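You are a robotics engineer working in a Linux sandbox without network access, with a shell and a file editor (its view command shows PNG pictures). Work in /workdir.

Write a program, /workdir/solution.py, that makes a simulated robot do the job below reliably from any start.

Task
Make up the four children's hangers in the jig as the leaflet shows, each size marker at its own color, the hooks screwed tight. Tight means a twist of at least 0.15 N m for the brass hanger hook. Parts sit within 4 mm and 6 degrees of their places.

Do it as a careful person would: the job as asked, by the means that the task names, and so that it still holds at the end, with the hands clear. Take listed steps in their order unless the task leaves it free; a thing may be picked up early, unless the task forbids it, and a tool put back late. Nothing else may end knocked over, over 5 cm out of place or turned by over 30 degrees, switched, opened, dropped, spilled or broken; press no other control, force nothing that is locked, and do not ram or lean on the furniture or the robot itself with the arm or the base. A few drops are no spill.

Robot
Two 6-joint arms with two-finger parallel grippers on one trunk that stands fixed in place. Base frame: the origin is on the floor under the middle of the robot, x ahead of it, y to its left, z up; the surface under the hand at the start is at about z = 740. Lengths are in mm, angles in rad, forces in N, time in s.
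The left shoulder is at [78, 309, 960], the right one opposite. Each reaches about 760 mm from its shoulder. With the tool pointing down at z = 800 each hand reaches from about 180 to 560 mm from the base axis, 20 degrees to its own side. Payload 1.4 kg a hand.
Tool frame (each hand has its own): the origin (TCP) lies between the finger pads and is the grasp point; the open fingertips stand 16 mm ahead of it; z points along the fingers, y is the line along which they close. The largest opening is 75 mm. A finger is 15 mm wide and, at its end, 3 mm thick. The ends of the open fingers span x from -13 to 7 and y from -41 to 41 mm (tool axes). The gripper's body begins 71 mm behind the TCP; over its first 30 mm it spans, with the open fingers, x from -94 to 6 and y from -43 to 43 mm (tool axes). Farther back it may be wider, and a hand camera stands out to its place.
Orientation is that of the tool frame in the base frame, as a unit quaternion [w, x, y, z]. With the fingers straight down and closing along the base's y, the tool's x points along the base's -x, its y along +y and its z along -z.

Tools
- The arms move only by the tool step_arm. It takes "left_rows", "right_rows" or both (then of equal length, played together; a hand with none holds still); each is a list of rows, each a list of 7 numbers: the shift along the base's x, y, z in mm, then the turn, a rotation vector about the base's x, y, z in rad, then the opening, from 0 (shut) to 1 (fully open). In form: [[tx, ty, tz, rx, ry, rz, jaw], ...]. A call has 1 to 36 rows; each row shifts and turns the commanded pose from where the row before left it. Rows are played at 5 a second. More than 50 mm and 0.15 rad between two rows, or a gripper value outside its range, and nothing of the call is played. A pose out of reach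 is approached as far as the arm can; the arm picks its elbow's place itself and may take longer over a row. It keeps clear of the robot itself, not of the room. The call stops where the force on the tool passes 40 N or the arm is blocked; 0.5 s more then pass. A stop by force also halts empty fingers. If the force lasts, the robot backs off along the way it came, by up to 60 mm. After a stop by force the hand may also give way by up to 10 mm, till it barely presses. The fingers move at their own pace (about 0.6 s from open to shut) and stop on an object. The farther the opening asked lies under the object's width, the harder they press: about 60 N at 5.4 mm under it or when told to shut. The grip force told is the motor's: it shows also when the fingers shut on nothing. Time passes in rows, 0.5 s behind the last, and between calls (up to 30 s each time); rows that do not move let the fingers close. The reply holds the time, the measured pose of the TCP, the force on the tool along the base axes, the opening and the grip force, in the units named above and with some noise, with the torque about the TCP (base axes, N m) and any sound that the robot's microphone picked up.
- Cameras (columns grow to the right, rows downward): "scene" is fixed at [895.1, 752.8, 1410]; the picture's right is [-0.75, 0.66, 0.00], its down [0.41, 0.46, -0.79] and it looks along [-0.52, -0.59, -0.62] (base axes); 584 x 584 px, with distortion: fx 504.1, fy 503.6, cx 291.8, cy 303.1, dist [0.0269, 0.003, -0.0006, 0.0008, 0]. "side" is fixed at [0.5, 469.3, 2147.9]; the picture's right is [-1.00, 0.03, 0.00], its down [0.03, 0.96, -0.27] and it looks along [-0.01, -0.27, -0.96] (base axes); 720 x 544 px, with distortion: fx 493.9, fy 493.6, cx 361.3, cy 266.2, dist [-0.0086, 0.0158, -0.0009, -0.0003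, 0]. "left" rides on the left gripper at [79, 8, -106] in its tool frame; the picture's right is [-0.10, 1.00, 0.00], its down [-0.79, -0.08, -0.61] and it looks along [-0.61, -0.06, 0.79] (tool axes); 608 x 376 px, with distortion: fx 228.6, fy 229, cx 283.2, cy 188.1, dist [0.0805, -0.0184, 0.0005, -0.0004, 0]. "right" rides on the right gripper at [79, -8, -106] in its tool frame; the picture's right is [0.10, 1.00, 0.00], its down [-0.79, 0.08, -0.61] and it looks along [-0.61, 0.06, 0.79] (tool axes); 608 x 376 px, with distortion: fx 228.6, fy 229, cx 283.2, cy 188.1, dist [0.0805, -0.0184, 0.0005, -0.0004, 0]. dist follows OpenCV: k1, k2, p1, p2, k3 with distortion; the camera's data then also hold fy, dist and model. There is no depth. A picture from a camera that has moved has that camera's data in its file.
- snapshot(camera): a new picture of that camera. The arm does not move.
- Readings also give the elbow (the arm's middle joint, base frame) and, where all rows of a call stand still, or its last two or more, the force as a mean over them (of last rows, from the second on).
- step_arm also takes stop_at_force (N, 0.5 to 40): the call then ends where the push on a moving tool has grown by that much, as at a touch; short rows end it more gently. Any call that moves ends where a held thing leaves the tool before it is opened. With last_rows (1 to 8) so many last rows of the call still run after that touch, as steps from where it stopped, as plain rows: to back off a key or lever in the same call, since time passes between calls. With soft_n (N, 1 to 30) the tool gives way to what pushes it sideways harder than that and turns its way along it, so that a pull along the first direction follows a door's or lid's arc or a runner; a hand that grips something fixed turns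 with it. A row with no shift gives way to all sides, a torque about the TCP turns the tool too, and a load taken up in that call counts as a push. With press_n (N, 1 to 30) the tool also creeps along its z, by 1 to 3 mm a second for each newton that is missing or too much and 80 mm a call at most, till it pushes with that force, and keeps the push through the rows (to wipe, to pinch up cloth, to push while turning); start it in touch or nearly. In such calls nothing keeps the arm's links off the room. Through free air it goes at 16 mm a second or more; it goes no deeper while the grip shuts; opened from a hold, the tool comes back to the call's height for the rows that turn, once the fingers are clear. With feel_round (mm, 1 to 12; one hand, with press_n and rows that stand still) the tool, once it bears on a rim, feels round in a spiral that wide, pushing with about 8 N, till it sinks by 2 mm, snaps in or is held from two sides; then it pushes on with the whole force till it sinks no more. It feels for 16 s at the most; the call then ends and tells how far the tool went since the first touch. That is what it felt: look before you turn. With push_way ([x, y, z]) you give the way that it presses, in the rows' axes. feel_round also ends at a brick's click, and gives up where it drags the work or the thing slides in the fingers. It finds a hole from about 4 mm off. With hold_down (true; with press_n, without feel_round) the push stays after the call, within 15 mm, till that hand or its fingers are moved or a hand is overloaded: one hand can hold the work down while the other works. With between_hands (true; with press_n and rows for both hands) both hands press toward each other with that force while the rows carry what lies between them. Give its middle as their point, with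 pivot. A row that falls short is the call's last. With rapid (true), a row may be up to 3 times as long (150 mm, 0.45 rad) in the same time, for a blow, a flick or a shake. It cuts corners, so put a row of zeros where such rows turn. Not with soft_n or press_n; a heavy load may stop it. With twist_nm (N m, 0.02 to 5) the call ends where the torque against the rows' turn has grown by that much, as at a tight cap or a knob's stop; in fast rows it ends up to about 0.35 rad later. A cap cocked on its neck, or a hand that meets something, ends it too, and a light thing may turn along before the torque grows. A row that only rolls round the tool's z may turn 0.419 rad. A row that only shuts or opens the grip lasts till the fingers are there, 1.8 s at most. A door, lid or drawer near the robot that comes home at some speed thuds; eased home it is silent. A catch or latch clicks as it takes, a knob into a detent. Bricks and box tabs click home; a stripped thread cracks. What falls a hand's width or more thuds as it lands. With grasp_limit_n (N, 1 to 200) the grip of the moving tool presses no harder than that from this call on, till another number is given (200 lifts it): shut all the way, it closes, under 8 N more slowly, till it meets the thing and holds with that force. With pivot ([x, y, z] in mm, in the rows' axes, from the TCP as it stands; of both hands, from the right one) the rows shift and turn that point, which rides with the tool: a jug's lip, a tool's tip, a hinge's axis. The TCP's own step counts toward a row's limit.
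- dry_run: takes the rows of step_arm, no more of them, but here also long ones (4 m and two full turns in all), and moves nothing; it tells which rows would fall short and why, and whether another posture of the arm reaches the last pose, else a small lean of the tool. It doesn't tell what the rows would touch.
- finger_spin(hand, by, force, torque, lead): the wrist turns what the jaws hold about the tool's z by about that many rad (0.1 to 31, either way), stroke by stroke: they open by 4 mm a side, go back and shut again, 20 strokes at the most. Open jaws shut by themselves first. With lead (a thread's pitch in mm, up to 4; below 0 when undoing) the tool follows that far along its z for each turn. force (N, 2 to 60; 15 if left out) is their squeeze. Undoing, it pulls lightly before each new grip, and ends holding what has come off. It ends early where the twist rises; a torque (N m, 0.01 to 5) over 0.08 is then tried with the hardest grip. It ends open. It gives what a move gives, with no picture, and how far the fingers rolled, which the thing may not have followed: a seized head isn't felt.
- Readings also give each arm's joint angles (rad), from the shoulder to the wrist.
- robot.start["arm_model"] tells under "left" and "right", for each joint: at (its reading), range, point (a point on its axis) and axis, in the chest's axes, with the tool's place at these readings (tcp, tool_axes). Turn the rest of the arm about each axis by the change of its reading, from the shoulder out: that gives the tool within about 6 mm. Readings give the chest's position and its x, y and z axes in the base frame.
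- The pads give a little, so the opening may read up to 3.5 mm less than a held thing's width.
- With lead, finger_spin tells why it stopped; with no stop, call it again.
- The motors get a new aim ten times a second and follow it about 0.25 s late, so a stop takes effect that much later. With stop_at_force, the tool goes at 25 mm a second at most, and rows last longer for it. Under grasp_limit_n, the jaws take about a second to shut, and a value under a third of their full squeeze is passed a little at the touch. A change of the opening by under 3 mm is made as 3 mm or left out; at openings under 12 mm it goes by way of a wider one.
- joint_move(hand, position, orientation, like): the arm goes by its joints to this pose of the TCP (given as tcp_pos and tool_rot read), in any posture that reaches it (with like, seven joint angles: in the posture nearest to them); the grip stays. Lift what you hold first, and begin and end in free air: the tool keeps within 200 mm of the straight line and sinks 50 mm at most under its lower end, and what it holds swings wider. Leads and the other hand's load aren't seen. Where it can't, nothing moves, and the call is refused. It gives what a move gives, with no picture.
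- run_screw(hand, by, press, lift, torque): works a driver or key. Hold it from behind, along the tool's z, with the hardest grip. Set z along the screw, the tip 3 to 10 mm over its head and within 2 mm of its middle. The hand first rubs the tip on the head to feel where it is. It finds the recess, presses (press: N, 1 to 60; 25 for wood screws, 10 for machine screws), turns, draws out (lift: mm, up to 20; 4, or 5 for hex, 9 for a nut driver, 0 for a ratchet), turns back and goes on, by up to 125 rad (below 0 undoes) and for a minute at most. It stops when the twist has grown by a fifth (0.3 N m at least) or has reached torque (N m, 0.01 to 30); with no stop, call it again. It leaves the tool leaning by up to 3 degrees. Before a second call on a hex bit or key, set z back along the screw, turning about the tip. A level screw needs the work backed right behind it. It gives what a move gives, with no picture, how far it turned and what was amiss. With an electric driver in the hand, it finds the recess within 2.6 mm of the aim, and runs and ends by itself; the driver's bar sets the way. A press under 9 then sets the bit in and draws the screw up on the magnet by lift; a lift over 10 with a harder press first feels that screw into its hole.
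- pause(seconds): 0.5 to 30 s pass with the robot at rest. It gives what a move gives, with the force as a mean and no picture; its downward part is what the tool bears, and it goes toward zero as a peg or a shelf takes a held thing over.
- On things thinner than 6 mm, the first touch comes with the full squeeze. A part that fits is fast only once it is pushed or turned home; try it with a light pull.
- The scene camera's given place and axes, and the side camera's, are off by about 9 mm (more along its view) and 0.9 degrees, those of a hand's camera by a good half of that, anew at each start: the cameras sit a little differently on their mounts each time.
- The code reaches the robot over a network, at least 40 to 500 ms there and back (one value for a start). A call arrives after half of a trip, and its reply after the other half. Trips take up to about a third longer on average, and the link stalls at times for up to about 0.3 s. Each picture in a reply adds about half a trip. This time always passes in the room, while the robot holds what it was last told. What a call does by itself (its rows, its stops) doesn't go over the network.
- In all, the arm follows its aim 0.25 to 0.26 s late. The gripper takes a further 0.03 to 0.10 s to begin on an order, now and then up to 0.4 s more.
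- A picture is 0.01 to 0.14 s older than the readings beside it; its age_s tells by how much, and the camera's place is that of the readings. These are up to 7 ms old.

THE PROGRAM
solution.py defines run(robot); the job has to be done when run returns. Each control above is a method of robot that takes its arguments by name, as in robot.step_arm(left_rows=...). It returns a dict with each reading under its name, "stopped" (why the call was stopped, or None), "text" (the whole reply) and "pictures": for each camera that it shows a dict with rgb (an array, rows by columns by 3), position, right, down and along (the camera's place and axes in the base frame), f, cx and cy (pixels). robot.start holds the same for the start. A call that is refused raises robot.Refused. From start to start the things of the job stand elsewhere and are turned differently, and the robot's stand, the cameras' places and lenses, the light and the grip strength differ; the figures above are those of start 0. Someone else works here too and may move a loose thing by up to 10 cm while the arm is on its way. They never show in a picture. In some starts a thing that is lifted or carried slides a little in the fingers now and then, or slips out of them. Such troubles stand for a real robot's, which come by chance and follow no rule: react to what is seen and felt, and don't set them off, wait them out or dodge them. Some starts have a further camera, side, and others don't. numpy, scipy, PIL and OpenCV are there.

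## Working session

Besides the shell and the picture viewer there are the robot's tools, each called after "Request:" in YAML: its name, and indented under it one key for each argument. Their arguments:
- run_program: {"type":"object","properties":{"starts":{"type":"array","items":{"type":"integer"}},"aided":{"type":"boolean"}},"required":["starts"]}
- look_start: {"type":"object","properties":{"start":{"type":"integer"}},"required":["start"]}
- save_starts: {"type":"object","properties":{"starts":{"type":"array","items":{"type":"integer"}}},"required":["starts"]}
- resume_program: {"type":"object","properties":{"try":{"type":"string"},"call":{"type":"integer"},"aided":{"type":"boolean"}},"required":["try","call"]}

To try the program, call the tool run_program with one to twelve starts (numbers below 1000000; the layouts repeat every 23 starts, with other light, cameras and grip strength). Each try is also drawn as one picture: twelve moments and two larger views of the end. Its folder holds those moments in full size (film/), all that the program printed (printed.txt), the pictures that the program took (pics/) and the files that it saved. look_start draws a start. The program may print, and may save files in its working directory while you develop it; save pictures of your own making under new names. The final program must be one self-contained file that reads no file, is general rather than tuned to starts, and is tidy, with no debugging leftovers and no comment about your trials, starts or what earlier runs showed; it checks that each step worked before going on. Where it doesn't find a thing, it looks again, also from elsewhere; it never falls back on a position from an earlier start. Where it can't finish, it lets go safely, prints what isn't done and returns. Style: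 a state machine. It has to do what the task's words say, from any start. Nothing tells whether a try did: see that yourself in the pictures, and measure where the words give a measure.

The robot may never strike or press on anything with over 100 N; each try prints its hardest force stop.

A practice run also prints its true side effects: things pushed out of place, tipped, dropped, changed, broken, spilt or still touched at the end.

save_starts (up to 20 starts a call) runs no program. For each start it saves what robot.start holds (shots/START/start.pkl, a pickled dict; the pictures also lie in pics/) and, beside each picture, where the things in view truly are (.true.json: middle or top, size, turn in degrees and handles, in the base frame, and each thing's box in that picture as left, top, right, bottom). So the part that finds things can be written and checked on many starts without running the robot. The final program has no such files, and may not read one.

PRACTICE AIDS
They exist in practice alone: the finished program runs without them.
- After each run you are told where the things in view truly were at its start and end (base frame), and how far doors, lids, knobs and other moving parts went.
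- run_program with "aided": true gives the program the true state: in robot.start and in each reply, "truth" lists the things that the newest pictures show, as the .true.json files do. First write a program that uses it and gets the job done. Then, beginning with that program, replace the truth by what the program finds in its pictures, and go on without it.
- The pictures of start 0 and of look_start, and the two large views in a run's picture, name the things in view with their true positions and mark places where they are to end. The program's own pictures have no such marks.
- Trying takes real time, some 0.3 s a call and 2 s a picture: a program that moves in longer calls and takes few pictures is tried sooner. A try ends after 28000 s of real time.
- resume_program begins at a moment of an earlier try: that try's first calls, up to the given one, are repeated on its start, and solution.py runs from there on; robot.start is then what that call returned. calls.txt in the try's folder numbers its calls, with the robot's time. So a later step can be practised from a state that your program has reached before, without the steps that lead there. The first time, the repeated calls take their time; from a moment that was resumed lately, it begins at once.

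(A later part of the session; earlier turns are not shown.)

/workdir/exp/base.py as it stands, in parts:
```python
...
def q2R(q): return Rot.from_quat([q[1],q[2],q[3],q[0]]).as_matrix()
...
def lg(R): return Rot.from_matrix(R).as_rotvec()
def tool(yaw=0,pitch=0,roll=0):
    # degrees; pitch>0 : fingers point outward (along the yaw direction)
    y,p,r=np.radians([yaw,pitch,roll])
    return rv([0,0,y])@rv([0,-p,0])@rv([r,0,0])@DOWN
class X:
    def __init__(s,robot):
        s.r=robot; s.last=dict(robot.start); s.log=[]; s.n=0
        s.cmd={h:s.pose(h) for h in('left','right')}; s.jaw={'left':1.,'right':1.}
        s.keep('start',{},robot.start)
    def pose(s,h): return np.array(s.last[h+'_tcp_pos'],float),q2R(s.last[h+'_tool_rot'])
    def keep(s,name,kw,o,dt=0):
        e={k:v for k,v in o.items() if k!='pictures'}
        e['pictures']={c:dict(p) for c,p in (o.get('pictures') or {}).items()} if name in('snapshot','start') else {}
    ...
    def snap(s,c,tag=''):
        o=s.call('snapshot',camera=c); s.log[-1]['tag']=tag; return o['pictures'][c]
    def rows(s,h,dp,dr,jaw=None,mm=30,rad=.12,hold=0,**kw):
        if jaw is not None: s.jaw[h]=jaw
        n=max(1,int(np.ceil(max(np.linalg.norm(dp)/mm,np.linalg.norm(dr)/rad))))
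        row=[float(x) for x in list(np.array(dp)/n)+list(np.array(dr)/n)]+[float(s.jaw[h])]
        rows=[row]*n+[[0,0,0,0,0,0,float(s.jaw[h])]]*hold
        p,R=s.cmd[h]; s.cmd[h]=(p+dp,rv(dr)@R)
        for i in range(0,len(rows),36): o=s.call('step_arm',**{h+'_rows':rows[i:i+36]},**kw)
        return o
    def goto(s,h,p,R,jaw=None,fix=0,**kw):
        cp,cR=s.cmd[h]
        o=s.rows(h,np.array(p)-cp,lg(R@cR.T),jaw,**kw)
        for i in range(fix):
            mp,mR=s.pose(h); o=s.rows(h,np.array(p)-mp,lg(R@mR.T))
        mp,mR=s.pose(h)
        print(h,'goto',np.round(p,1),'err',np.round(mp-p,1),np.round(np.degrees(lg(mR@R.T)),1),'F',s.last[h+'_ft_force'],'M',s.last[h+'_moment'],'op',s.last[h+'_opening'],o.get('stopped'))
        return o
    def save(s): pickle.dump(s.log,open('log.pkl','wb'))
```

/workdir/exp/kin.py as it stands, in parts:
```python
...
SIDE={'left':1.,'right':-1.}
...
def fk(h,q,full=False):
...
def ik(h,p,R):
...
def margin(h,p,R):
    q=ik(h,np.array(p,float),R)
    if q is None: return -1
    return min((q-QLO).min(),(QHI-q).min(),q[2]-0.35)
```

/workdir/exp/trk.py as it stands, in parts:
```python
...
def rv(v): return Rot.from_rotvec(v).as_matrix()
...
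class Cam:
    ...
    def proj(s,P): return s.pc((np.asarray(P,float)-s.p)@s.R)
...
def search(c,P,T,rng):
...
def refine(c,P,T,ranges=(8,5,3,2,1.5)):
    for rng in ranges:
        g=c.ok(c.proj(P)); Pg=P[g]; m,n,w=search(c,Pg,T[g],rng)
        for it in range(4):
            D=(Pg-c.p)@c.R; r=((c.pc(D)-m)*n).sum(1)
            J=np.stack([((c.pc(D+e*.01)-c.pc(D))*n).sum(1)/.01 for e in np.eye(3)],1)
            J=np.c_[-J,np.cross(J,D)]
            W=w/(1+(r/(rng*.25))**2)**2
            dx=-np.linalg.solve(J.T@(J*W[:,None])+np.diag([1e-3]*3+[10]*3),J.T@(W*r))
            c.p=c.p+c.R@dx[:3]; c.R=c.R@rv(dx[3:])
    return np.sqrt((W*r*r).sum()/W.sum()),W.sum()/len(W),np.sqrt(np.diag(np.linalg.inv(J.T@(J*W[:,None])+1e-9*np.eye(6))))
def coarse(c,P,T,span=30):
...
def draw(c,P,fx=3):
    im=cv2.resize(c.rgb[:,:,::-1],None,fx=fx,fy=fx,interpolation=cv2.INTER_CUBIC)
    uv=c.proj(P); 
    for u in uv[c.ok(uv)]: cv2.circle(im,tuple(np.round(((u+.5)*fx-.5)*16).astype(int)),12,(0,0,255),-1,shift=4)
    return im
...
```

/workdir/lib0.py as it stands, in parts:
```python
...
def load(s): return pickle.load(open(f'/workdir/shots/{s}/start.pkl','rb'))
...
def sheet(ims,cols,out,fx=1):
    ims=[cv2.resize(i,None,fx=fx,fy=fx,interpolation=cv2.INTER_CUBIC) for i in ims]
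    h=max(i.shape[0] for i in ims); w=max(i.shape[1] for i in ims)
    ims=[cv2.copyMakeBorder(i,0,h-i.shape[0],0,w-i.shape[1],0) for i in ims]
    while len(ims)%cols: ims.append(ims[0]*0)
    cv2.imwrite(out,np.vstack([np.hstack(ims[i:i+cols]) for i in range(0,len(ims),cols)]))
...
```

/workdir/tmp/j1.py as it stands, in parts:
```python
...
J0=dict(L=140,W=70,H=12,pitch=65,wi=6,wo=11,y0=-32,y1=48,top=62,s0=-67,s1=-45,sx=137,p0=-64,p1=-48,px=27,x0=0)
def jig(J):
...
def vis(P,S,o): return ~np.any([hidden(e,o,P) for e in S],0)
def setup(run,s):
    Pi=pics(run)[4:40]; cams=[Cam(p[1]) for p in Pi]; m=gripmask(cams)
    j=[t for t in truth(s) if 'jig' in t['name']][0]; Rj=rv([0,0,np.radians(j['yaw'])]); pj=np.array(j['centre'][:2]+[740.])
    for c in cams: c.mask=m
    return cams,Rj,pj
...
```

View /workdir/tmp/a.png

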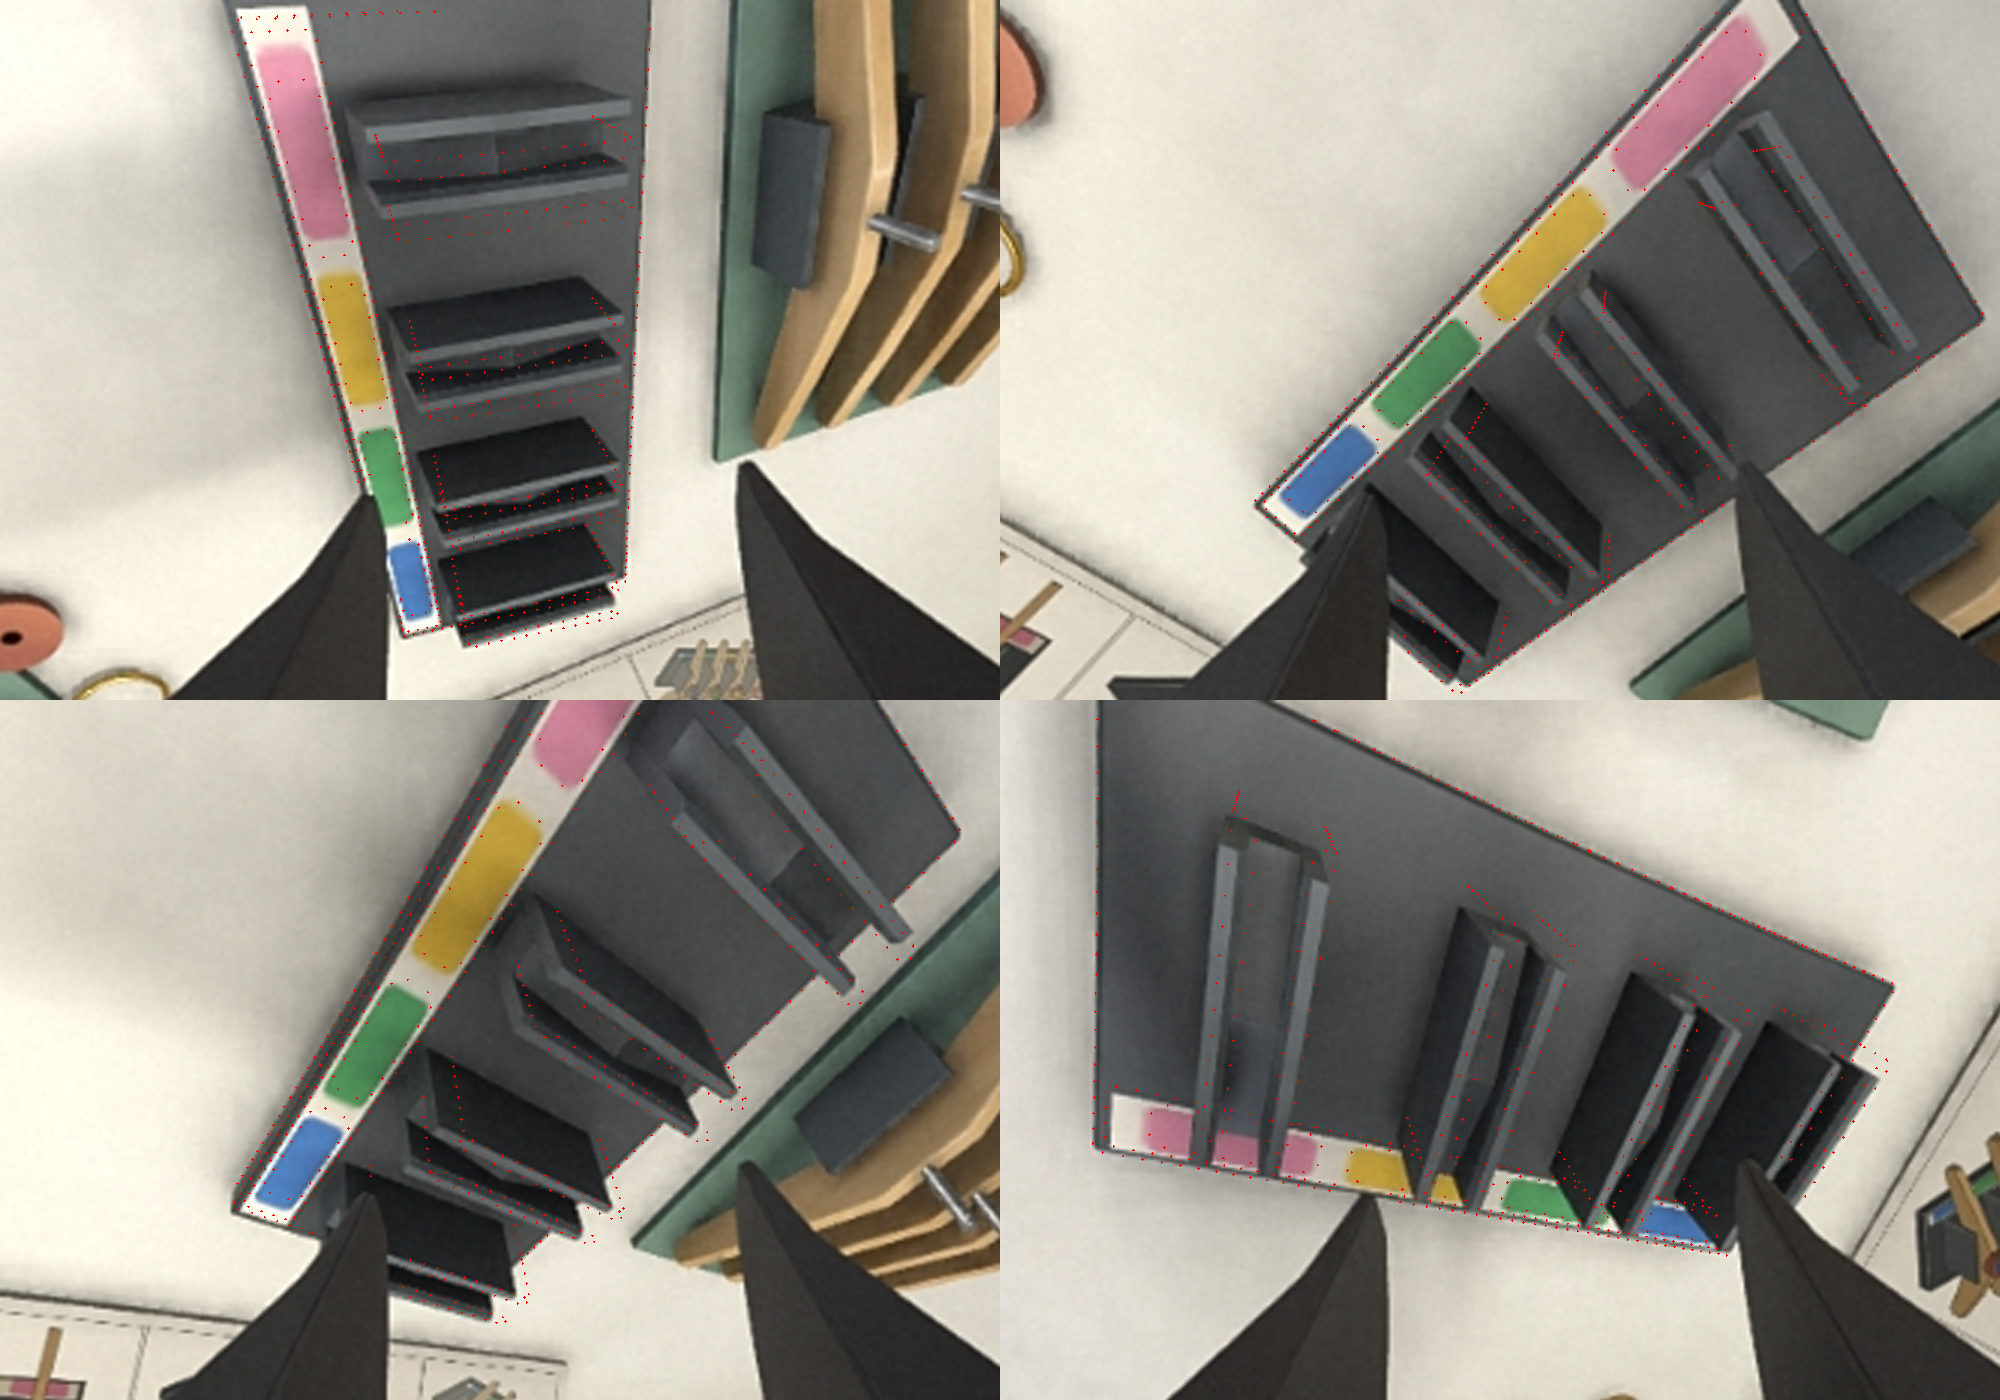

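```bash
cd /workdir && cat > tmp/j2.py <<'EOF'
from j1 import *
J=dict(J0,y0=-40,y1=40,pitch=66)
allc=[]
for run,s in(('005_start2',2),('005_start10',10),('005_start13',13)):
    cams,Rj,pj=setup(run,s)
    P,T,S,tag=jig(J)
    for c in cams:
        c.s=s; c.Rj=Rj;c.pj=pj
        c.p=(c.p-pj)@Rj; c.R=Rj.T@c.R
        v=vis(P,S,c.p); coarse(c,P[v],T[v]); c.q=refine(c,P[v],T[v]); allc.append(c)
keys=[k for k in J if k not in('L',)]
def fit(cams,rng):
    global J
    P,T,S,tag=jig(J); dP=[(jig(dict(J,**{k:J[k]+.01}))[0]-P)/.01 for k in keys]
    H=np.eye(len(keys))*1e-3; b=np.zeros(len(keys))
    for c in cams:
        v=vis(P,S,c.p); c.q=refine(c,P[v],T[v],(rng,)); v&=c.ok(c.proj(P)); m,n,w=search(c,P[v],T[v],rng)
        D=(P[v]-c.p)@c.R; r=((c.pc(D)-m)*n).sum(1)
        Jd=np.stack([((c.pc(D+e*.01)-c.pc(D))*n).sum(1)/.01 for e in np.eye(3)],1)
        A=np.c_[-Jd,np.cross(Jd,D)]; B=np.stack([(Jd*(d[v]@c.R)).sum(1) for d in dP],1)
        W=w/(1+(r/(rng*.25))**2)**2; Ai=np.linalg.inv(A.T@(A*W[:,None])+1e-6*np.eye(6)); AB=A.T@(B*W[:,None])
        H+=B.T@(B*W[:,None])-AB.T@Ai@AB; b+=B.T@(W*r)-AB.T@Ai@(A.T@(W*r))
    for k,d in zip(keys,-np.linalg.solve(H,b)): J[k]+=d
    print(rng,{k:round(float(v),2) for k,v in J.items()},np.mean([c.q[1] for c in cams]))
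for rng in(3,3,3,2,2,2,2,1.5,1.5,1.5,1.5):
    q=np.median([c.q[1] for c in allc]); fit([c for c in allc if c.q[1]>q*.85],rng)
P,T,S,tag=jig(J)
out=[]
for c in allc:
    c.p=(c.p0-c.pj)@c.Rj; c.R=c.Rj.T@c.R0
    v=vis(P,S,c.p); coarse(c,P[v],T[v]); refine(c,P[v],T[v]); v=vis(P,S,c.p); c.q=refine(c,P[v],T[v],(3,2,1.5,1.5))
    pw=c.Rj@c.p+c.pj; Rw=c.Rj@c.R
    out.append((c.s,pw,Rw,c.p0,c.R0,c.q))
pickle.dump(out,open('tmp/poses.pkl','wb'))
for o in out[::3]: print(o[0],o[1]-o[3],np.degrees(lg(o[2]@o[4].T)),round(o[5][0],2),round(o[5][1],2))
EOF
cd tmp && time python3 -c "
import os,sys; os.chdir('/workdir'); sys.path.insert(0,'tmp'); import j2"
```

```text
3 {'L': 140.0, 'W': 70.0, 'H': 12.39, 'pitch': 66.04, 'wi': 6.11, 'wo': 10.94, 'y0': -40.4, 'y1': 40.25, 'top': 62.16, 's0': -67.16, 's1': -45.6, 'sx': 136.59, 'p0': -64.46, 'p1': -48.21, 'px': 26.98, 'x0': -0.02} 0.4425119877595658
3 {'L': 140.0, 'W': 70.02, 'H': 12.69, 'pitch': 66.08, 'wi': 6.21, 'wo': 10.87, 'y0': -40.79, 'y1': 40.53, 'top': 62.28, 's0': -67.28, 's1': -45.94, 'sx': 136.21, 'p0': -64.73, 'p1': -48.39, 'px': 26.96, 'x0': -0.02} 0.4638300655405571
3 {'L': 140.0, 'W': 70.06, 'H': 12.89, 'pitch': 66.12, 'wi': 6.29, 'wo': 10.79, 'y0': -41.14, 'y1': 40.83, 'top': 62.29, 's0': -67.39, 's1': -46.16, 'sx': 135.95, 'p0': -64.91, 'p1': -48.55, 'px': 26.95, 'x0': 0.0} 0.4761946196870066
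2 {'L': 140.0, 'W': 70.08, 'H': 12.98, 'pitch': 66.16, 'wi': 6.32, 'wo': 10.74, 'y0': -41.3, 'y1': 41.02, 'top': 62.25, 's0': -67.42, 's1': -46.23, 'sx': 135.84, 'p0': -64.94, 'p1': -48.7, 'px': 26.93, 'x0': 0.03} 0.41102686099319796
2 {'L': 140.0, 'W': 70.11, 'H': 13.05, 'pitch': 66.2, 'wi': 6.33, 'wo': 10.69, 'y0': -41.44, 'y1': 41.21, 'top': 62.17, 's0': -67.45, 's1': -46.29, 'sx': 135.76, 'p0': -64.97, 'p1': -48.81, 'px': 26.92, 'x0': 0.07} 0.4203757382264347
2 {'L': 140.0, 'W': 70.13, 'H': 13.09, 'pitch': 66.23, 'wi': 6.33, 'wo': 10.63, 'y0': -41.55, 'y1': 41.39, 'top': 62.08, 's0': -67.48, 's1': -46.35, 'sx': 135.71, 'p0': -65.0, 'p1': -48.91, 'px': 26.91, 'x0': 0.11} 0.4308143579263108
2 {'L': 140.0, 'W': 70.16, 'H': 13.13, 'pitch': 66.26, 'wi': 6.32, 'wo': 10.56, 'y0': -41.65, 'y1': 41.53, 'top': 62.0, 's0': -67.51, 's1': -46.4, 'sx': 135.66, 'p0': -65.03, 'p1': -48.98, 'px': 26.9, 'x0': 0.13} 0.44034862177282785
1.5 {'L': 140.0, 'W': 70.17, 'H': 13.14, 'pitch': 66.28, 'wi': 6.31, 'wo': 10.53, 'y0': -41.7, 'y1': 41.61, 'top': 61.95, 's0': -67.52, 's1': -46.42, 'sx': 135.64, 'p0': -65.03, 'p1': -49.04, 'px': 26.89, 'x0': 0.14} 0.38578984198039257
1.5 {'L': 140.0, 'W': 70.19, 'H': 13.15, 'pitch': 66.29, 'wi': 6.3, 'wo': 10.49, 'y0': -41.75, 'y1': 41.68, 'top': 61.91, 's0': -67.53, 's1': -46.43, 'sx': 135.62, 'p0': -65.04, 'p1': -49.07, 'px': 26.88, 'x0': 0.15} 0.38393482987021565
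1.5 {'L': 140.0, 'W': 70.21, 'H': 13.16, 'pitch': 66.31, 'wi': 6.29, 'wo': 10.45, 'y0': -41.79, 'y1': 41.73, 'top': 61.88, 's0': -67.55, 's1': -46.45, 'sx': 135.61, 'p0': -65.06, 'p1': -49.11, 'px': 26.87, 'x0': 0.17} 0.3935282161845826
1.5 {'L': 140.0, 'W': 70.23, 'H': 13.18, 'pitch': 66.32, 'wi': 6.27, 'wo': 10.41, 'y0': -41.84, 'y1': 41.79, 'top': 61.86, 's0': -67.56, 's1': -46.47, 'sx': 135.6, 'p0': -65.07, 'p1': -49.14, 'px': 26.86, 'x0': 0.18} 0.3952276502218846
2 [-1.71 -7.16 -0.17] [1.53 0.02 1.78] 0.16 0.51
2 [-1.05 -9.91  0.63] [ 1.71 -0.96  2.  ] 0.22 0.38
2 [-1.97 -7.66 -1.72] [ 0.93 -1.66  2.09] 0.18 0.5
2 [ 2.3  -5.54 -1.46] [ 0.3  -1.43  2.14] 0.19 0.45
2 [ 4.24 -7.56  3.02] [ 1.81 -0.2   1.97] 0.19 0.47
2 [ 7.45 -3.2  -0.66] [1.24 0.06 1.46] 0.18 0.5
2 [ 5.74 -1.3   4.93] [0.08 0.14 2.11] 0.19 0.47
2 [-1.61 -4.35 -4.07] [ 1.14 -2.53  1.08] 0.2 0.38
2 [ -1.37 -10.14   8.33] [ 3.41 -0.61  1.58] 0.19 0.37
2 [-3.34 -7.39  4.45] [ 1.51 -0.17  2.06] 0.18 0.42
2 [-0.29 -1.39  5.18] [2.04 0.84 1.26] 0.19 0.43
2 [-0.79 -8.54  5.28] [1.35 0.17 2.01] 0.2 0.37
10 [ 0.05 -3.69 -5.45] [-0.55 -0.63  2.3 ] 0.2 0.42
10 [-3.01 -7.85 -5.45] [-0.58 -1.29  2.43] 0.16 0.46
10 [-4.98 -7.88 -8.19] [-0.18 -1.9   2.32] 0.18 0.4
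10 [-4.22  3.15 -8.38] [-2.06 -2.79  1.72] 0.22 0.33
10 [10.37  1.47 -4.47] [-0.31 -0.28  2.27] 0.2 0.39
10 [10.43 -0.43  2.11] [-0.96  0.13  2.48] 0.2 0.35
10 [ 0.62  0.84 -4.97] [-2.19 -1.52  1.62] 0.23 0.3
10 [ 0.4   1.17 -5.82] [-1.3  -2.4   1.68] 0.23 0.26
10 [ -0.52  -4.15 -11.74] [ 0.08 -3.17  1.64] 0.22 0.27
10 [-6.8  -9.11 -2.51] [ 0.4  -1.31  2.27] 0.17 0.49
10 [-5.7  -4.54 -4.13] [ 0.01 -1.03  2.32] 0.2 0.33
10 [-7.77 -4.52 -2.24] [-0.05 -1.04  2.22] 0.19 0.42
13 [ -1.28   1.19 -11.47] [0.62 0.74 0.9 ] 0.2 0.35
13 [-2.89  4.71 -8.06] [-1.91  0.33  0.74] 0.18 0.37
13 [  4.92  -1.3  -11.06] [0.22 2.05 0.31] 0.18 0.4
13 [  3.    -0.08 -10.2 ] [-0.73  1.68  0.74] 0.19 0.36
13 [ 1.49  2.74 -9.76] [-0.09  1.82  0.44] 0.19 0.37
13 [ 8.07  4.72 -6.29] [-0.69  2.02  1.19] 0.19 0.34
13 [ 3.6  -3.12 -7.03] [1.81 1.94 0.76] 0.21 0.3
13 [ -2.48  -3.68 -10.67] [-0.    0.79  1.04] 0.26 0.21
13 [ 2.3   1.18 -8.53] [0.25 1.87 0.72] 0.21 0.27
13 [ 5.15 -2.24 -5.56] [-0.59  1.71  0.35] 0.22 0.26
13 [ 6.91  0.97 -5.97] [0.91 2.4  0.29] 0.21 0.29
13 [ -5.57 -33.13  12.65] [ 8.02 -0.9   1.06] 0.22 0.2
real	0m54.040s
user	0m48.312s
sys	0m5.751s
```

```bash
cd /workdir && python3 - <<'EOF'
import re
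s=open('exp/trk.py').read()
s=s.replace("    return np.sqrt((W*r*r).sum()/W.sum())","    c.H=J.T@(J*W[:,None])\n    return np.sqrt((W*r*r).sum()/W.sum())")
open('exp/trk.py','w').write(s)
s=open('tmp/j2.py').read()
s=s.replace("J=dict(J0,y0=-40,y1=40,pitch=66)","J=dict(J0,y0=-42,y1=42,pitch=66.5,H=13.5,wi=6.2,wo=10.2,s0=-67.6,s1=-46.5,sx=135.5,p0=-65,p1=-49.2,px=26.8)")
s=s.replace("for rng in(3,3,3,2,2,2,2,1.5,1.5,1.5,1.5):","for rng in(2.5,)*6+(2,)*8:")
s=s.replace("c.R0,c.q))","c.R0,c.q,c.H))").replace("for o in out[::3]","ims=[draw(c,P[vis(P,S,c.p)])[:700,300:1300] for c in [allc[i] for i in (20,27,50,90)]]; sheet(ims,2,'tmp/a.png')\nfor o in out[:0]")
open('tmp/j2.py','w').write(s)
EOF
python3 -c "
import os,sys; sys.path.insert(0,'tmp'); import j2" | tail -3
cat > tmp/j3.py <<'EOF'
import sys; sys.path[:0]=['/workdir','/workdir/exp']
from lib0 import *; from trk import *; from kin import *; from base import q2R
from scipy.optimize import least_squares
np.set_printoptions(suppress=True,precision=2,linewidth=200)
out=pickle.load(open('tmp/poses.pkl','rb'))
def grav(h,q):
    p,R,P,A=fk(h,q,True); g=np.array([0,0,-9.81e-3])
    coms=[(1.2,(P[1]+P[2])/2,1),(1.0,(P[2]+P[3])/2,2),(.4,(P[3]+P[4])/2,3),(.4,P[4],4),(.6,p-90*R[:,2]-35*R[:,0],5)]
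    return np.array([sum(m*np.cross(c-P[i],g)@A[i] for m,c,k in coms if k>=i) for i in range(6)])
for s in(2,10,13):
    L=pickle.load(open(f'runs/005_start{s}/log.pkl','rb')); O=[o for o in out if o[0]==s]
    Q=[];D=[];prev=None;last=None;TP=[]
    for e in L:
        if 'left_tcp_pos' in e: prev=last; last=np.array(e['left_joint angles'])[[0,1,3,4,5,6]]; tp=(np.array(e['left_tcp_pos']),q2R(e['left_tool_rot']))
        if e['call']=='snapshot' and 'left' in e['pictures']: Q.append(last); D.append(np.clip((last-prev)/.03,-1,1)); TP.append(tp)
    Rc=Rot.from_matrix([t[1].T@o[4] for t,o in zip(TP,O)]).mean().as_matrix(); pc=np.mean([t[1].T@(o[3]-t[0]) for t,o in zip(TP,O)],0)
    print('start',s,'cam in tool',pc,Rc[:,2]*100)
    Q=[ik('left',o[3]-o[4]@Rc.T@pc,o[4]@Rc.T) for o in O]; G=[grav('left',q) for q in Q]
    qm=np.median([o[5][1] for o in O])
    def res(x,raw=False):
        r=[]
        for o,q,d,g in zip(O,Q,D,G):
            if o[5][1]<qm*.75: continue
            p,R=fk('left',q+np.radians(x[:6]+x[15:21]*g+x[21:27]*d+x[27:33]*np.clip(g/.05,-1,1)))
            P=p+R@(pc+x[6:9]); RR=R@Rc@rv(np.radians(x[9:12]))
            Rj=rv([0,0,np.radians(x[14])]); c=np.array([450,200,0]); Pm=Rj@(o[1]-c)+c+[x[12],x[13],0]; Rm=Rj@o[2]
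            e=np.r_[Rm.T@(P-Pm),lg(Rm.T@RR)]
            C=np.linalg.inv(o[6])*.4**2+np.diag([.1**2]*3+[.0005**2]*3)
            D0=np.array([0,0,250.]); 
            r.append(np.r_[e[:3],np.degrees(e[3:]),e[:3]+np.cross(e[3:],D0)] if raw else np.linalg.solve(np.linalg.cholesky(C),e))
        return np.array(r) if raw else np.r_[np.concatenate(r),x/sig]
    for name,sg,sd,sb in(('offsets',1e-4,1e-4,1e-4),('+sag',1,1e-4,1e-4),('+sag+dir',1,1,1e-4),('+sag+gravplay',1,1e-4,1),('all',1,1,1)):
        sig=np.r_[[2]*6,[4]*3,[.6]*3,.4,.4,.4,[sg]*6,[sd]*6,[sb]*6]
        f=least_squares(res,np.zeros(33),loss='soft_l1',x_scale=sig); x=f.x
        print(name,'cost',round(f.cost),'mad',np.median(np.abs(res(x,True)),0)*1.48)
        if name in('all','offsets','+sag'): print('   off',x[:6],'he',x[6:12],'jig',x[12:15],'\n   sag',x[15:21],'dir',x[21:27],'play',x[27:33])
EOF
python3 tmp/j3.py
```

```text
2 {'L': 140.0, 'W': 70.56, 'H': 13.47, 'pitch': 66.65, 'wi': 5.92, 'wo': 10.03, 'y0': -42.22, 'y1': 42.29, 'top': 61.71, 's0': -67.91, 's1': -46.93, 'sx': 135.58, 'p0': -65.47, 'p1': -49.52, 'px': 26.55, 'x0': -0.09} 0.5008045996703496
2 {'L': 140.0, 'W': 70.59, 'H': 13.44, 'pitch': 66.69, 'wi': 5.91, 'wo': 10.04, 'y0': -42.23, 'y1': 42.29, 'top': 61.65, 's0': -67.95, 's1': -46.96, 'sx': 135.58, 'p0': -65.51, 'p1': -49.55, 'px': 26.49, 'x0': -0.08} 0.5026886417747597
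2 {'L': 140.0, 'W': 70.63, 'H': 13.41, 'pitch': 66.72, 'wi': 5.91, 'wo': 10.04, 'y0': -42.24, 'y1': 42.3, 'top': 61.57, 's0': -67.98, 's1': -46.99, 'sx': 135.57, 'p0': -65.54, 'p1': -49.58, 'px': 26.42, 'x0': -0.07} 0.5042620454779136
start 2 cam in tool [  79.47    8.25 -107.31] [-60.9   -6.03  79.09]
offsets cost 518 mad [1.34 1.54 0.48 0.33 0.23 0.17 1.03 0.79 0.48]
   off [ 0.65 -0.25  1.23 -1.51  1.67  1.98] he [-0.34 -1.48 -7.43  0.25  0.08 -0.02] jig [-2.18  0.15 -0.35] 
   sag [ 0. -0.  0.  0. -0. -0.] dir [-0. -0.  0. -0.  0.  0.] play [ 0. -0.  0.  0. -0. -0.]
+sag cost 491 mad [1.3  1.71 0.61 0.34 0.2  0.16 0.83 0.76 0.61]
   off [ 0.62 -0.24 -0.23 -1.01  1.68  2.01] he [-0.23 -1.44 -5.29  0.28  0.05 -0.04] jig [-0.89  0.14 -0.28] 
   sag [-0.    0.01  0.17  0.64  0.43 -1.05] dir [-0. -0.  0. -0.  0.  0.] play [ 0. -0. -0.  0.  0. -0.]
+sag+dir cost 475 mad [1.27 1.79 0.47 0.38 0.19 0.16 0.7  0.62 0.47]
+sag+gravplay cost 484 mad [1.36 1.66 0.59 0.35 0.19 0.14 0.81 0.75 0.59]
all cost 466 mad [1.24 1.91 0.5  0.37 0.19 0.15 0.82 0.63 0.5 ]
   off [ 0.63 -0.32 -0.87 -0.88  1.67  2.  ] he [-0.34 -1.33 -4.71  0.29  0.07 -0.03] jig [-0.71  0.13 -0.29] 
   sag [-0.    0.03  0.33  0.34 -0.25 -0.01] dir [-0.04  0.01  0.06  0.02 -0.02  0.  ] play [ 0.   -0.08 -0.2   0.05  0.11 -0.19]
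start 10 cam in tool [  79.47    8.25 -107.33] [-60.99  -6.01  79.02]
offsets cost 962 mad [2.   3.3  1.23 0.54 0.35 0.36 1.31 1.28 1.23]
   off [-0.24  0.19  0.67 -1.81 -0.13  1.92] he [-2.23 -2.48 -2.52  0.03  0.02 -0.02] jig [ 1.47 -0.07 -0.21] 
   sag [ 0. -0. -0.  0.  0.  0.] dir [ 0.  0. -0.  0. -0. -0.] play [-0.  0.  0.  0.  0.  0.]
+sag cost 937 mad [1.91 3.02 1.28 0.63 0.26 0.24 1.13 1.1  1.28]
   off [-0.27  0.15  2.03 -0.69 -0.12  1.88] he [-1.62 -2.5   2.21 -0.01  0.   -0.03] jig [ 2.1  -0.07 -0.22] 
   sag [-0.   -0.01 -0.52  1.19  1.63  0.97] dir [ 0.  0. -0.  0. -0. -0.] play [ 0.  0.  0. -0.  0.  0.]
+sag+dir cost 924 mad [2.04 3.16 1.43 0.61 0.24 0.27 0.89 1.   1.43]
+sag+gravplay cost 929 mad [2.   3.38 1.27 0.61 0.29 0.28 0.95 1.06 1.27]
all cost 913 mad [2.08 3.58 1.33 0.64 0.29 0.27 0.74 1.07 1.33]
   off [-0.24  0.21  2.98 -0.74 -0.05  1.71] he [-1.42 -2.17  2.08 -0.09 -0.05 -0.07] jig [ 1.66 -0.06 -0.44] 
   sag [-0.   -0.03 -0.81  1.83  0.17  0.01] dir [-0.04 -0.07 -0.09 -0.05 -0.06 -0.03] play [-0.    0.05  0.46 -0.1   0.11  0.27]
start 13 cam in tool [  79.58    8.24 -107.25] [-60.95  -5.93  79.06]
offsets cost 930 mad [2.85 4.83 1.8  0.69 0.43 0.26 1.69 1.88 1.8 ]
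   off [-0.77 -0.79  2.24 -0.32 -1.45  1.21] he [ 3.1  -3.48  5.05  0.01  0.59  0.49] jig [-9.14  0.04  1.16] 
   sag [-0. -0.  0.  0. -0.  0.] dir [-0.  0. -0. -0.  0. -0.] play [-0. -0.  0.  0. -0.  0.]
+sag cost 858 mad [2.35 4.9  1.29 0.71 0.33 0.37 1.55 2.12 1.29]
   off [-0.92  1.12  0.58  0.14 -1.4   1.01] he [ 2.65 -3.07  5.7  -0.11  0.55  0.47] jig [-2.76  0.04  1.11] 
   sag [ 0.   -0.1   0.01  0.14 -2.7   3.11] dir [ 0.  0. -0. -0. -0. -0.] play [-0.  0.  0. -0.  0.  0.]
+sag+dir cost 844 mad [2.04 4.39 1.25 0.75 0.32 0.41 1.71 1.85 1.25]
+sag+gravplay cost 847 mad [2.32 4.94 1.28 0.66 0.3  0.4  1.54 2.07 1.28]
all cost 833 mad [2.12 4.84 1.43 0.82 0.29 0.41 1.58 1.98 1.43]
   off [-0.86  1.12  2.14  0.14 -1.34  1.11] he [ 2.39 -3.09  5.51 -0.12  0.52  0.43] jig [-2.9   0.04  1.19] 
   sag [-0.   -0.14 -0.42  0.78 -5.52  0.01] dir [ 0.01 -0.01 -0.09 -0.05 -0.04 -0.03] play [ 0.    0.25  0.39 -0.09  0.27  0.24]
```

```bash
cd /workdir && cat > tmp/j4.py <<'EOF'
import sys; sys.path[:0]=['/workdir','/workdir/exp','/workdir/tmp']
from j1 import *; from kin import *; from base import q2R
def grav(h,q):
    p,R,P,A=fk(h,q,True); g=np.array([0,0,-9.81e-3])
    coms=[(1.2,(P[1]+P[2])/2,1),(1.0,(P[2]+P[3])/2,2),(.4,(P[3]+P[4])/2,3),(.4,P[4],4),(.6,p-90*R[:,2]-35*R[:,0],5)]
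    return np.array([sum(m*np.cross(c-P[i],g)@A[i] for m,c,k in coms if k>=i) for i in range(6)])
J=dict(J0,y0=-42,y1=42,pitch=66.5,H=13,wi=6,wo=10,s0=-67.6,s1=-46.5,sx=135.5,p0=-65,p1=-49.2,px=26.6)
keys=[k for k in J if k not in('x0',)]
X={2:np.r_[0.65,-0.25,1.23,-1.51,1.67,1.98,-0.34,-1.48,-7.43,0.25,0.08,-0.02,-2.18,0.15,-0.35],10:np.r_[-0.24,0.19,0.67,-1.81,-0.13,1.92,-2.23,-2.48,-2.52,0.03,0.02,-0.02,1.47,-0.07,-0.21],13:np.r_[-0.77,-0.79,2.24,-0.32,-1.45,1.21,3.1,-3.48,5.05,0.01,0.59,0.49,-9.14,0.04,1.16]}
X={s:np.r_[x,np.zeros(18+4)] for s,x in X.items()}
C={}
for s in X:
    cams,Rj,pj=setup(f'005_start{s}',s); L=pickle.load(open(f'runs/005_start{s}/log.pkl','rb'))
    D=[];prev=None;last=None;TP=[]
    for e in L:
        if 'left_tcp_pos' in e: prev=last; last=np.array(e['left_joint angles'])[[0,1,3,4,5,6]]; tp=(np.array(e['left_tcp_pos']),q2R(e['left_tool_rot']))
        if e['call']=='snapshot' and 'left' in e['pictures']: D.append(np.clip((last-prev)/.03,-1,1)); TP.append(tp)
    Rc=Rot.from_matrix([t[1].T@c.R0 for t,c in zip(TP,cams)]).mean().as_matrix(); pc=np.mean([t[1].T@(c.p0-t[0]) for t,c in zip(TP,cams)],0)
    for c,d in zip(cams,D):
        c.Rc=Rc;c.pcm=pc;c.q=ik('left',c.p0-c.R0@Rc.T@pc,c.R0@Rc.T); c.g=grav('left',c.q); c.d=d; c.Rj=Rj;c.pj=pj; c.dev=np.zeros(6); c.f0=c.f.copy(); c.c0=c.c.copy()
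    C[s]=cams
def pose(c,x):
    p,R=fk('left',c.q+np.radians(x[:6]+x[15:21]*c.g+x[21:27]*c.d+x[27:33]*np.clip(c.g/.05,-1,1)))
    P=p+R@(c.pcm+x[6:9]); RR=R@c.Rc@rv(np.radians(x[9:12]))
    Rj=rv([0,0,np.radians(x[14])]); o=np.array([450,200,0]); P=Rj.T@(P-o-[x[12],x[13],0])+o; RR=Rj.T@RR
    P=P+RR@c.dev[:3]; RR=RR@rv(c.dev[3:])
    return (P-c.pj)@c.Rj,c.Rj.T@RR
def step(rng,sig,dsig,fitJ=True):
    P,T,S,tag=jig(J); dP=[(jig(dict(J,**{k:J[k]+.01}))[0]-P)/.01 for k in keys]; nk=len(keys); K=37
    N=nk+K*len(X); H=np.zeros((N,N)); b=np.zeros(N); H[:nk,:nk]+=np.eye(nk)*(1e-1 if fitJ else 1e8); H[0,0]+=1e6; back=[]; st=[]
    for si,s in enumerate(X):
        sl=np.r_[np.arange(nk),nk+K*si+np.arange(K)]; x=X[s]; acc=[]
        for c in C[s]:
            c.p,c.R=pose(c,x); c.f=c.f0+x[33]; c.c=c.c0+x[34:36]
            M=np.zeros((6,K))
            for k in range(33):
                if sig[k]<1e-3: continue
                xx=x.copy(); xx[k]+=.01; p,R=pose(c,xx); M[:,k]=np.r_[c.R.T@(p-c.p),lg(c.R.T@R)]/.01
            v=vis(P,S,c.p)&c.ok(c.proj(P)); m,n,w=search(c,P[v],T[v],rng)
            D=(P[v]-c.p)@c.R; uv=c.pc(D); r=((uv-m)*n).sum(1)
            Jd=np.stack([((c.pc(D+e*.01)-uv)*n).sum(1)/.01 for e in np.eye(3)],1)
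            A=np.c_[-Jd,np.cross(Jd,D)]; AM=A@M; AM[:,33]=((uv-c.c)*n).sum(1)/c.f[0]; AM[:,34:36]=n
            B=np.c_[np.stack([(Jd*(d[v]@c.R)).sum(1) for d in dP],1),AM]
            W=w/(1+(r/(rng*.25))**2)**2/.5**2; acc.append((np.median(np.abs(r[w>.5])),W.mean()*.25))
            Ai=np.linalg.inv(A.T@(A*W[:,None])+np.diag(1/dsig**2)); AB=A.T@(B*W[:,None]); ga=A.T@(W*r)+c.dev/dsig**2
            H[np.ix_(sl,sl)]+=B.T@(B*W[:,None])-AB.T@Ai@AB; b[sl]+=B.T@(W*r)-AB.T@Ai@ga; back.append((c,Ai,AB,ga,sl)); c.res=(r,w,tag[v])
        i=nk+K*si+np.arange(K); H[i,i]+=1/sig**2; b[i]+=x/sig**2; st.append(np.mean(acc,0))
    d=-np.linalg.solve(H,b)*1.3
    for k,dd in zip(keys,d): J[k]+=dd
    for si,s in enumerate(X): X[s]=X[s]+d[nk+K*si:nk+K*si+K]
    for c,Ai,AB,ga,sl in back: c.dev=c.dev-Ai@(ga+AB@d[sl]/1.3)
    return np.array(st).ravel()
def show():
    print({k:round(float(v),2) for k,v in J.items()})
    for s,x in X.items(): print(s,'off',x[:6],'he',x[6:12],'jig',x[12:15],'\n   sag',x[15:21],'dir',x[21:27],'play',x[27:33],'intr',x[33:36],'dev',np.std([c.dev for c in C[s]],0)*[1,1,1,57,57,57])
def S_(sg,sd,sb,si): return np.r_[[2]*6,[4]*3,[.6]*3,.4,.4,.4,[sg]*6,[sd]*6,[sb]*6,[si]*3,1e-4]
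if __name__=='__main__':
    for rng in(4,4,3,3,3,2.5,2.5,2.5,2,2,2,2): st=step(rng,S_(.5,1e-4,1e-4,1e-4),np.array([.05]*3+[.0003]*3))
    print(st); show()
    for rng in(2,)*8: st=step(rng,S_(.5,.3,.3,1e-4),np.array([.05]*3+[.0003]*3))
    print(st); show()
    for rng in(2,)*6: st=step(rng,S_(.5,.3,.3,2),np.array([.3]*3+[.002]*3))
    print(st); show()
    P,T,S,tag=jig(J); allc=C[2]+C[10]+C[13]
    sheet([draw(c,P[vis(P,S,c.p)])[:700,300:1300] for c in [allc[i] for i in (20,27,50,90)]],2,'tmp/a.png')
EOF
time python3 tmp/j4.py
```

```text
[0.25 0.54 0.33 0.45 0.52 0.29]
{'L': 140.0, 'W': 69.22, 'H': 13.84, 'pitch': 67.07, 'wi': 5.91, 'wo': 10.15, 'y0': -43.4, 'y1': 41.28, 'top': 60.03, 's0': -69.23, 's1': -48.27, 'sx': 135.54, 'p0': -66.8, 'p1': -48.21, 'px': 25.43, 'x0': 0.0}
2 off [ 0.6  -0.25  1.7  -1.1   1.5   2.1 ] he [ 1.16 -1.9  -4.66 -0.05  0.15  0.  ] jig [-0.92  0.26 -0.16] 
   sag [ 0.    0.01 -0.22  0.77  0.17  0.81] dir [0. 0. 0. 0. 0. 0.] play [0. 0. 0. 0. 0. 0.] intr [-0. -0. -0.] dev [0.11 0.07 0.04 0.05 0.07 0.01]
10 off [-0.38 -0.    1.17 -0.75 -0.07  1.63] he [-0.13 -2.76  3.48 -0.47  0.08  0.05] jig [ 1.4  -0.31 -0.37] 
   sag [ 0.   -0.   -0.29  1.24  1.2   1.  ] dir [0. 0. 0. 0. 0. 0.] play [0. 0. 0. 0. 0. 0.] intr [-0. -0. -0.] dev [0.09 0.07 0.03 0.04 0.05 0.01]
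13 off [-0.74  0.82  0.57  2.41 -1.35  0.84] he [ 3.72 -1.31 15.92 -0.25  0.36  0.28] jig [-1.5   0.25  0.88] 
   sag [ 0.   -0.09 -0.45  1.23  0.51  1.17] dir [0. 0. 0. 0. 0. 0.] play [0. 0. 0. 0. 0. 0.] intr [-0.  0.  0.] dev [0.06 0.05 0.02 0.03 0.04 0.01]
[0.22 0.57 0.31 0.47 0.43 0.33]
{'L': 140.0, 'W': 69.34, 'H': 14.34, 'pitch': 67.21, 'wi': 5.85, 'wo': 10.15, 'y0': -43.41, 'y1': 41.47, 'top': 60.53, 's0': -69.34, 's1': -48.34, 'sx': 135.6, 'p0': -66.9, 'p1': -48.29, 'px': 25.23, 'x0': 0.0}
2 off [ 0.59 -0.06  1.28 -0.83  1.48  2.09] he [ 1.8  -1.55 -4.67 -0.16  0.12 -0.04] jig [-0.2   0.08 -0.17] 
   sag [ 0.    0.01 -0.22  0.48 -0.54  0.02] dir [-0.06 -0.01  0.01  0.01 -0.04 -0.01] play [ 0.   -0.    0.03  0.11  0.08  0.15] intr [-0. -0. -0.] dev [0.09 0.07 0.04 0.04 0.06 0.01]
10 off [-0.36  0.11  1.13 -0.79 -0.05  1.58] he [ 0.61 -2.48  2.75 -0.64  0.06  0.02] jig [ 1.7  -0.37 -0.44] 
   sag [ 0.   -0.01 -0.3   1.24 -0.34  0.05] dir [-0.04 -0.01  0.01  0.01 -0.05 -0.04] play [ 0.    0.    0.03 -0.01  0.1   0.34] intr [-0. -0. -0.] dev [0.07 0.07 0.03 0.04 0.04 0.01]
13 off [-0.89  1.7   0.7   2.5  -1.44  0.8 ] he [ 4.69 -1.45 13.9  -0.47  0.32  0.27] jig [-1.08  0.13  0.94] 
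   sag [ 0.   -0.14 -0.56  1.36 -1.59  0.06] dir [-0.11 -0.06 -0.03 -0.01 -0.07  0.03] play [ 0.    0.04  0.02 -0.14  0.16  0.4 ] intr [-0. -0.  0.] dev [0.06 0.05 0.03 0.03 0.03 0.01]
[0.15 0.63 0.21 0.54 0.3  0.39]
{'L': 140.0, 'W': 69.51, 'H': 14.06, 'pitch': 67.2, 'wi': 5.79, 'wo': 10.12, 'y0': -43.47, 'y1': 41.32, 'top': 60.51, 's0': -69.52, 's1': -48.46, 'sx': 135.6, 'p0': -67.06, 'p1': -48.4, 'px': 25.02, 'x0': 0.0}
2 off [ 0.64  0.02  0.51 -1.26  1.51  1.85] he [ 1.07 -1.73 -5.32  0.09  0.03 -0.08] jig [-0.02  0.07 -0.41] 
   sag [ 0.    0.01  0.02  0.17 -0.47  0.02] dir [-0.06 -0.02  0.03  0.04 -0.05 -0.02] play [0.   0.   0.01 0.07 0.02 0.17] intr [-0.68 -0.63 -1.1 ] dev [0.17 0.19 0.35 0.06 0.1  0.06]
10 off [-0.35 -0.03  1.05 -1.53 -0.04  1.86] he [-0.59 -3.25  1.34 -0.39  0.06  0.03] jig [ 1.29 -0.31 -0.13] 
   sag [ 0.    0.02 -0.13  0.73 -0.18  0.05] dir [-0.03 -0.01 -0.   -0.02 -0.04 -0.03] play [ 0.   -0.    0.02  0.    0.    0.37] intr [-1.68 -0.36 -1.  ] dev [0.15 0.18 0.29 0.08 0.1  0.08]
13 off [-0.79  1.95  0.    2.11 -1.34  0.81] he [ 3.21 -1.51 14.09 -0.18  0.34  0.28] jig [-0.27 -0.06  0.85] 
   sag [ 0.   -0.16 -0.37  0.86 -0.99  0.05] dir [-0.1  -0.05 -0.03 -0.01 -0.05  0.03] play [ 0.    0.04  0.   -0.15  0.04  0.38] intr [-1.87  0.1  -1.04] dev [0.22 0.17 0.35 0.08 0.07 0.11]
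real	0m34.068s
user	1m5.007s
sys	0m0.597s
```

```bash
cd /workdir && sed -i "s/^        print(h,'goto'/        if s.loud: print(h,'goto'/; s/^class X:/class X:\n    loud=False/" exp/base.py && cat > exp/e3.py <<'EOF'
def T(robot,name): return [t for t in robot.start['truth'] if name in t['name']]
def run(robot):
    x=X(robot); rng=np.random.default_rng(2)
    def go(h,p,R,**kw):
        if margin(h,p,R)<0.03: print('skip',np.round(p)); return False
        o=x.goto(h,p,R,**kw)
        if 'out of reach' in o['text']: print('SHORT'); x.cmd[h]=x.pose(h)
        return True
    def tour(h,tgt,n,dmin,dmax,zmin,tag):
        cam=np.array([79.5,8*SIDE[h],-107.3]); look=np.array([-0.45,-0.06*SIDE[h],0.89]); poses=[]
        az=np.degrees(np.arctan2(tgt[1]-300*SIDE[h],tgt[0]-60))
        for _ in range(20000):
            R=tool(az+rng.uniform(-85,85),rng.uniform(-12,20),rng.uniform(-25,25))
            p=np.array(tgt)+rng.uniform(-25,25,3)*[1,1,0]-R@look*rng.uniform(dmin,dmax)-R@cam
            if p[2]>zmin and p[0]<540 and margin(h,p,R)>0.1: poses.append((p,R))
            if len(poses)==n: break
        cur=x.pose(h)
        while poses:
            i=min(range(len(poses)),key=lambda i:np.linalg.norm(poses[i][0]-cur[0])+150*np.linalg.norm(lg(poses[i][1]@cur[1].T)))
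            cur=poses.pop(i)
            if go(h,*cur): x.snap(h,tag)
    try:
        c=T(robot,'jig')[0]['centre']; b=np.mean([t['centre'] for t in T(robot,'body')],0)
        go('right',[330,-400,980],tool(-20)); go('left',[330,400,980],tool(20))
        for h in('left','right'):
            s=SIDE[h]
            go(h,[330,300*s+(250 if s>0 else -20),930],tool(75 if s>0 else 0,0 if s>0 else 15))
            for j in(1,.7,.45,.25,.1,0,1): x.rows(h,np.zeros(3),np.zeros(3),jaw=j,hold=4); x.snap(h,'finger')
        go('right',[260,-420,980],tool(-20))
        tour('left',[b[0],b[1],780],14,230,330,890,'rack')
        tour('left',[c[0],c[1],760],14,240,340,890,'jig')
        go('left',[250,520,980],tool(30))
        go('right',[350,-200,960],tool(0))
        m=np.mean([t['centre'] for t in T(robot,'marker')],0)
        tour('right',[m[0],m[1],750],14,250,350,870,'mat')
        hk=T(robot,'hook'); hk=min(hk,key=lambda t:np.hypot(t['centre'][0]-60,t['centre'][1]+300))['centre']
        tour('right',hk,10,190,250,850,'hook')
        go('right',[260,-420,980],tool(-20))
        x.snap('side'); x.snap('scene')
    finally: x.save()
EOF
cat exp/base.py exp/kin.py exp/e3.py > solution.py
```

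```text
(no output)
```

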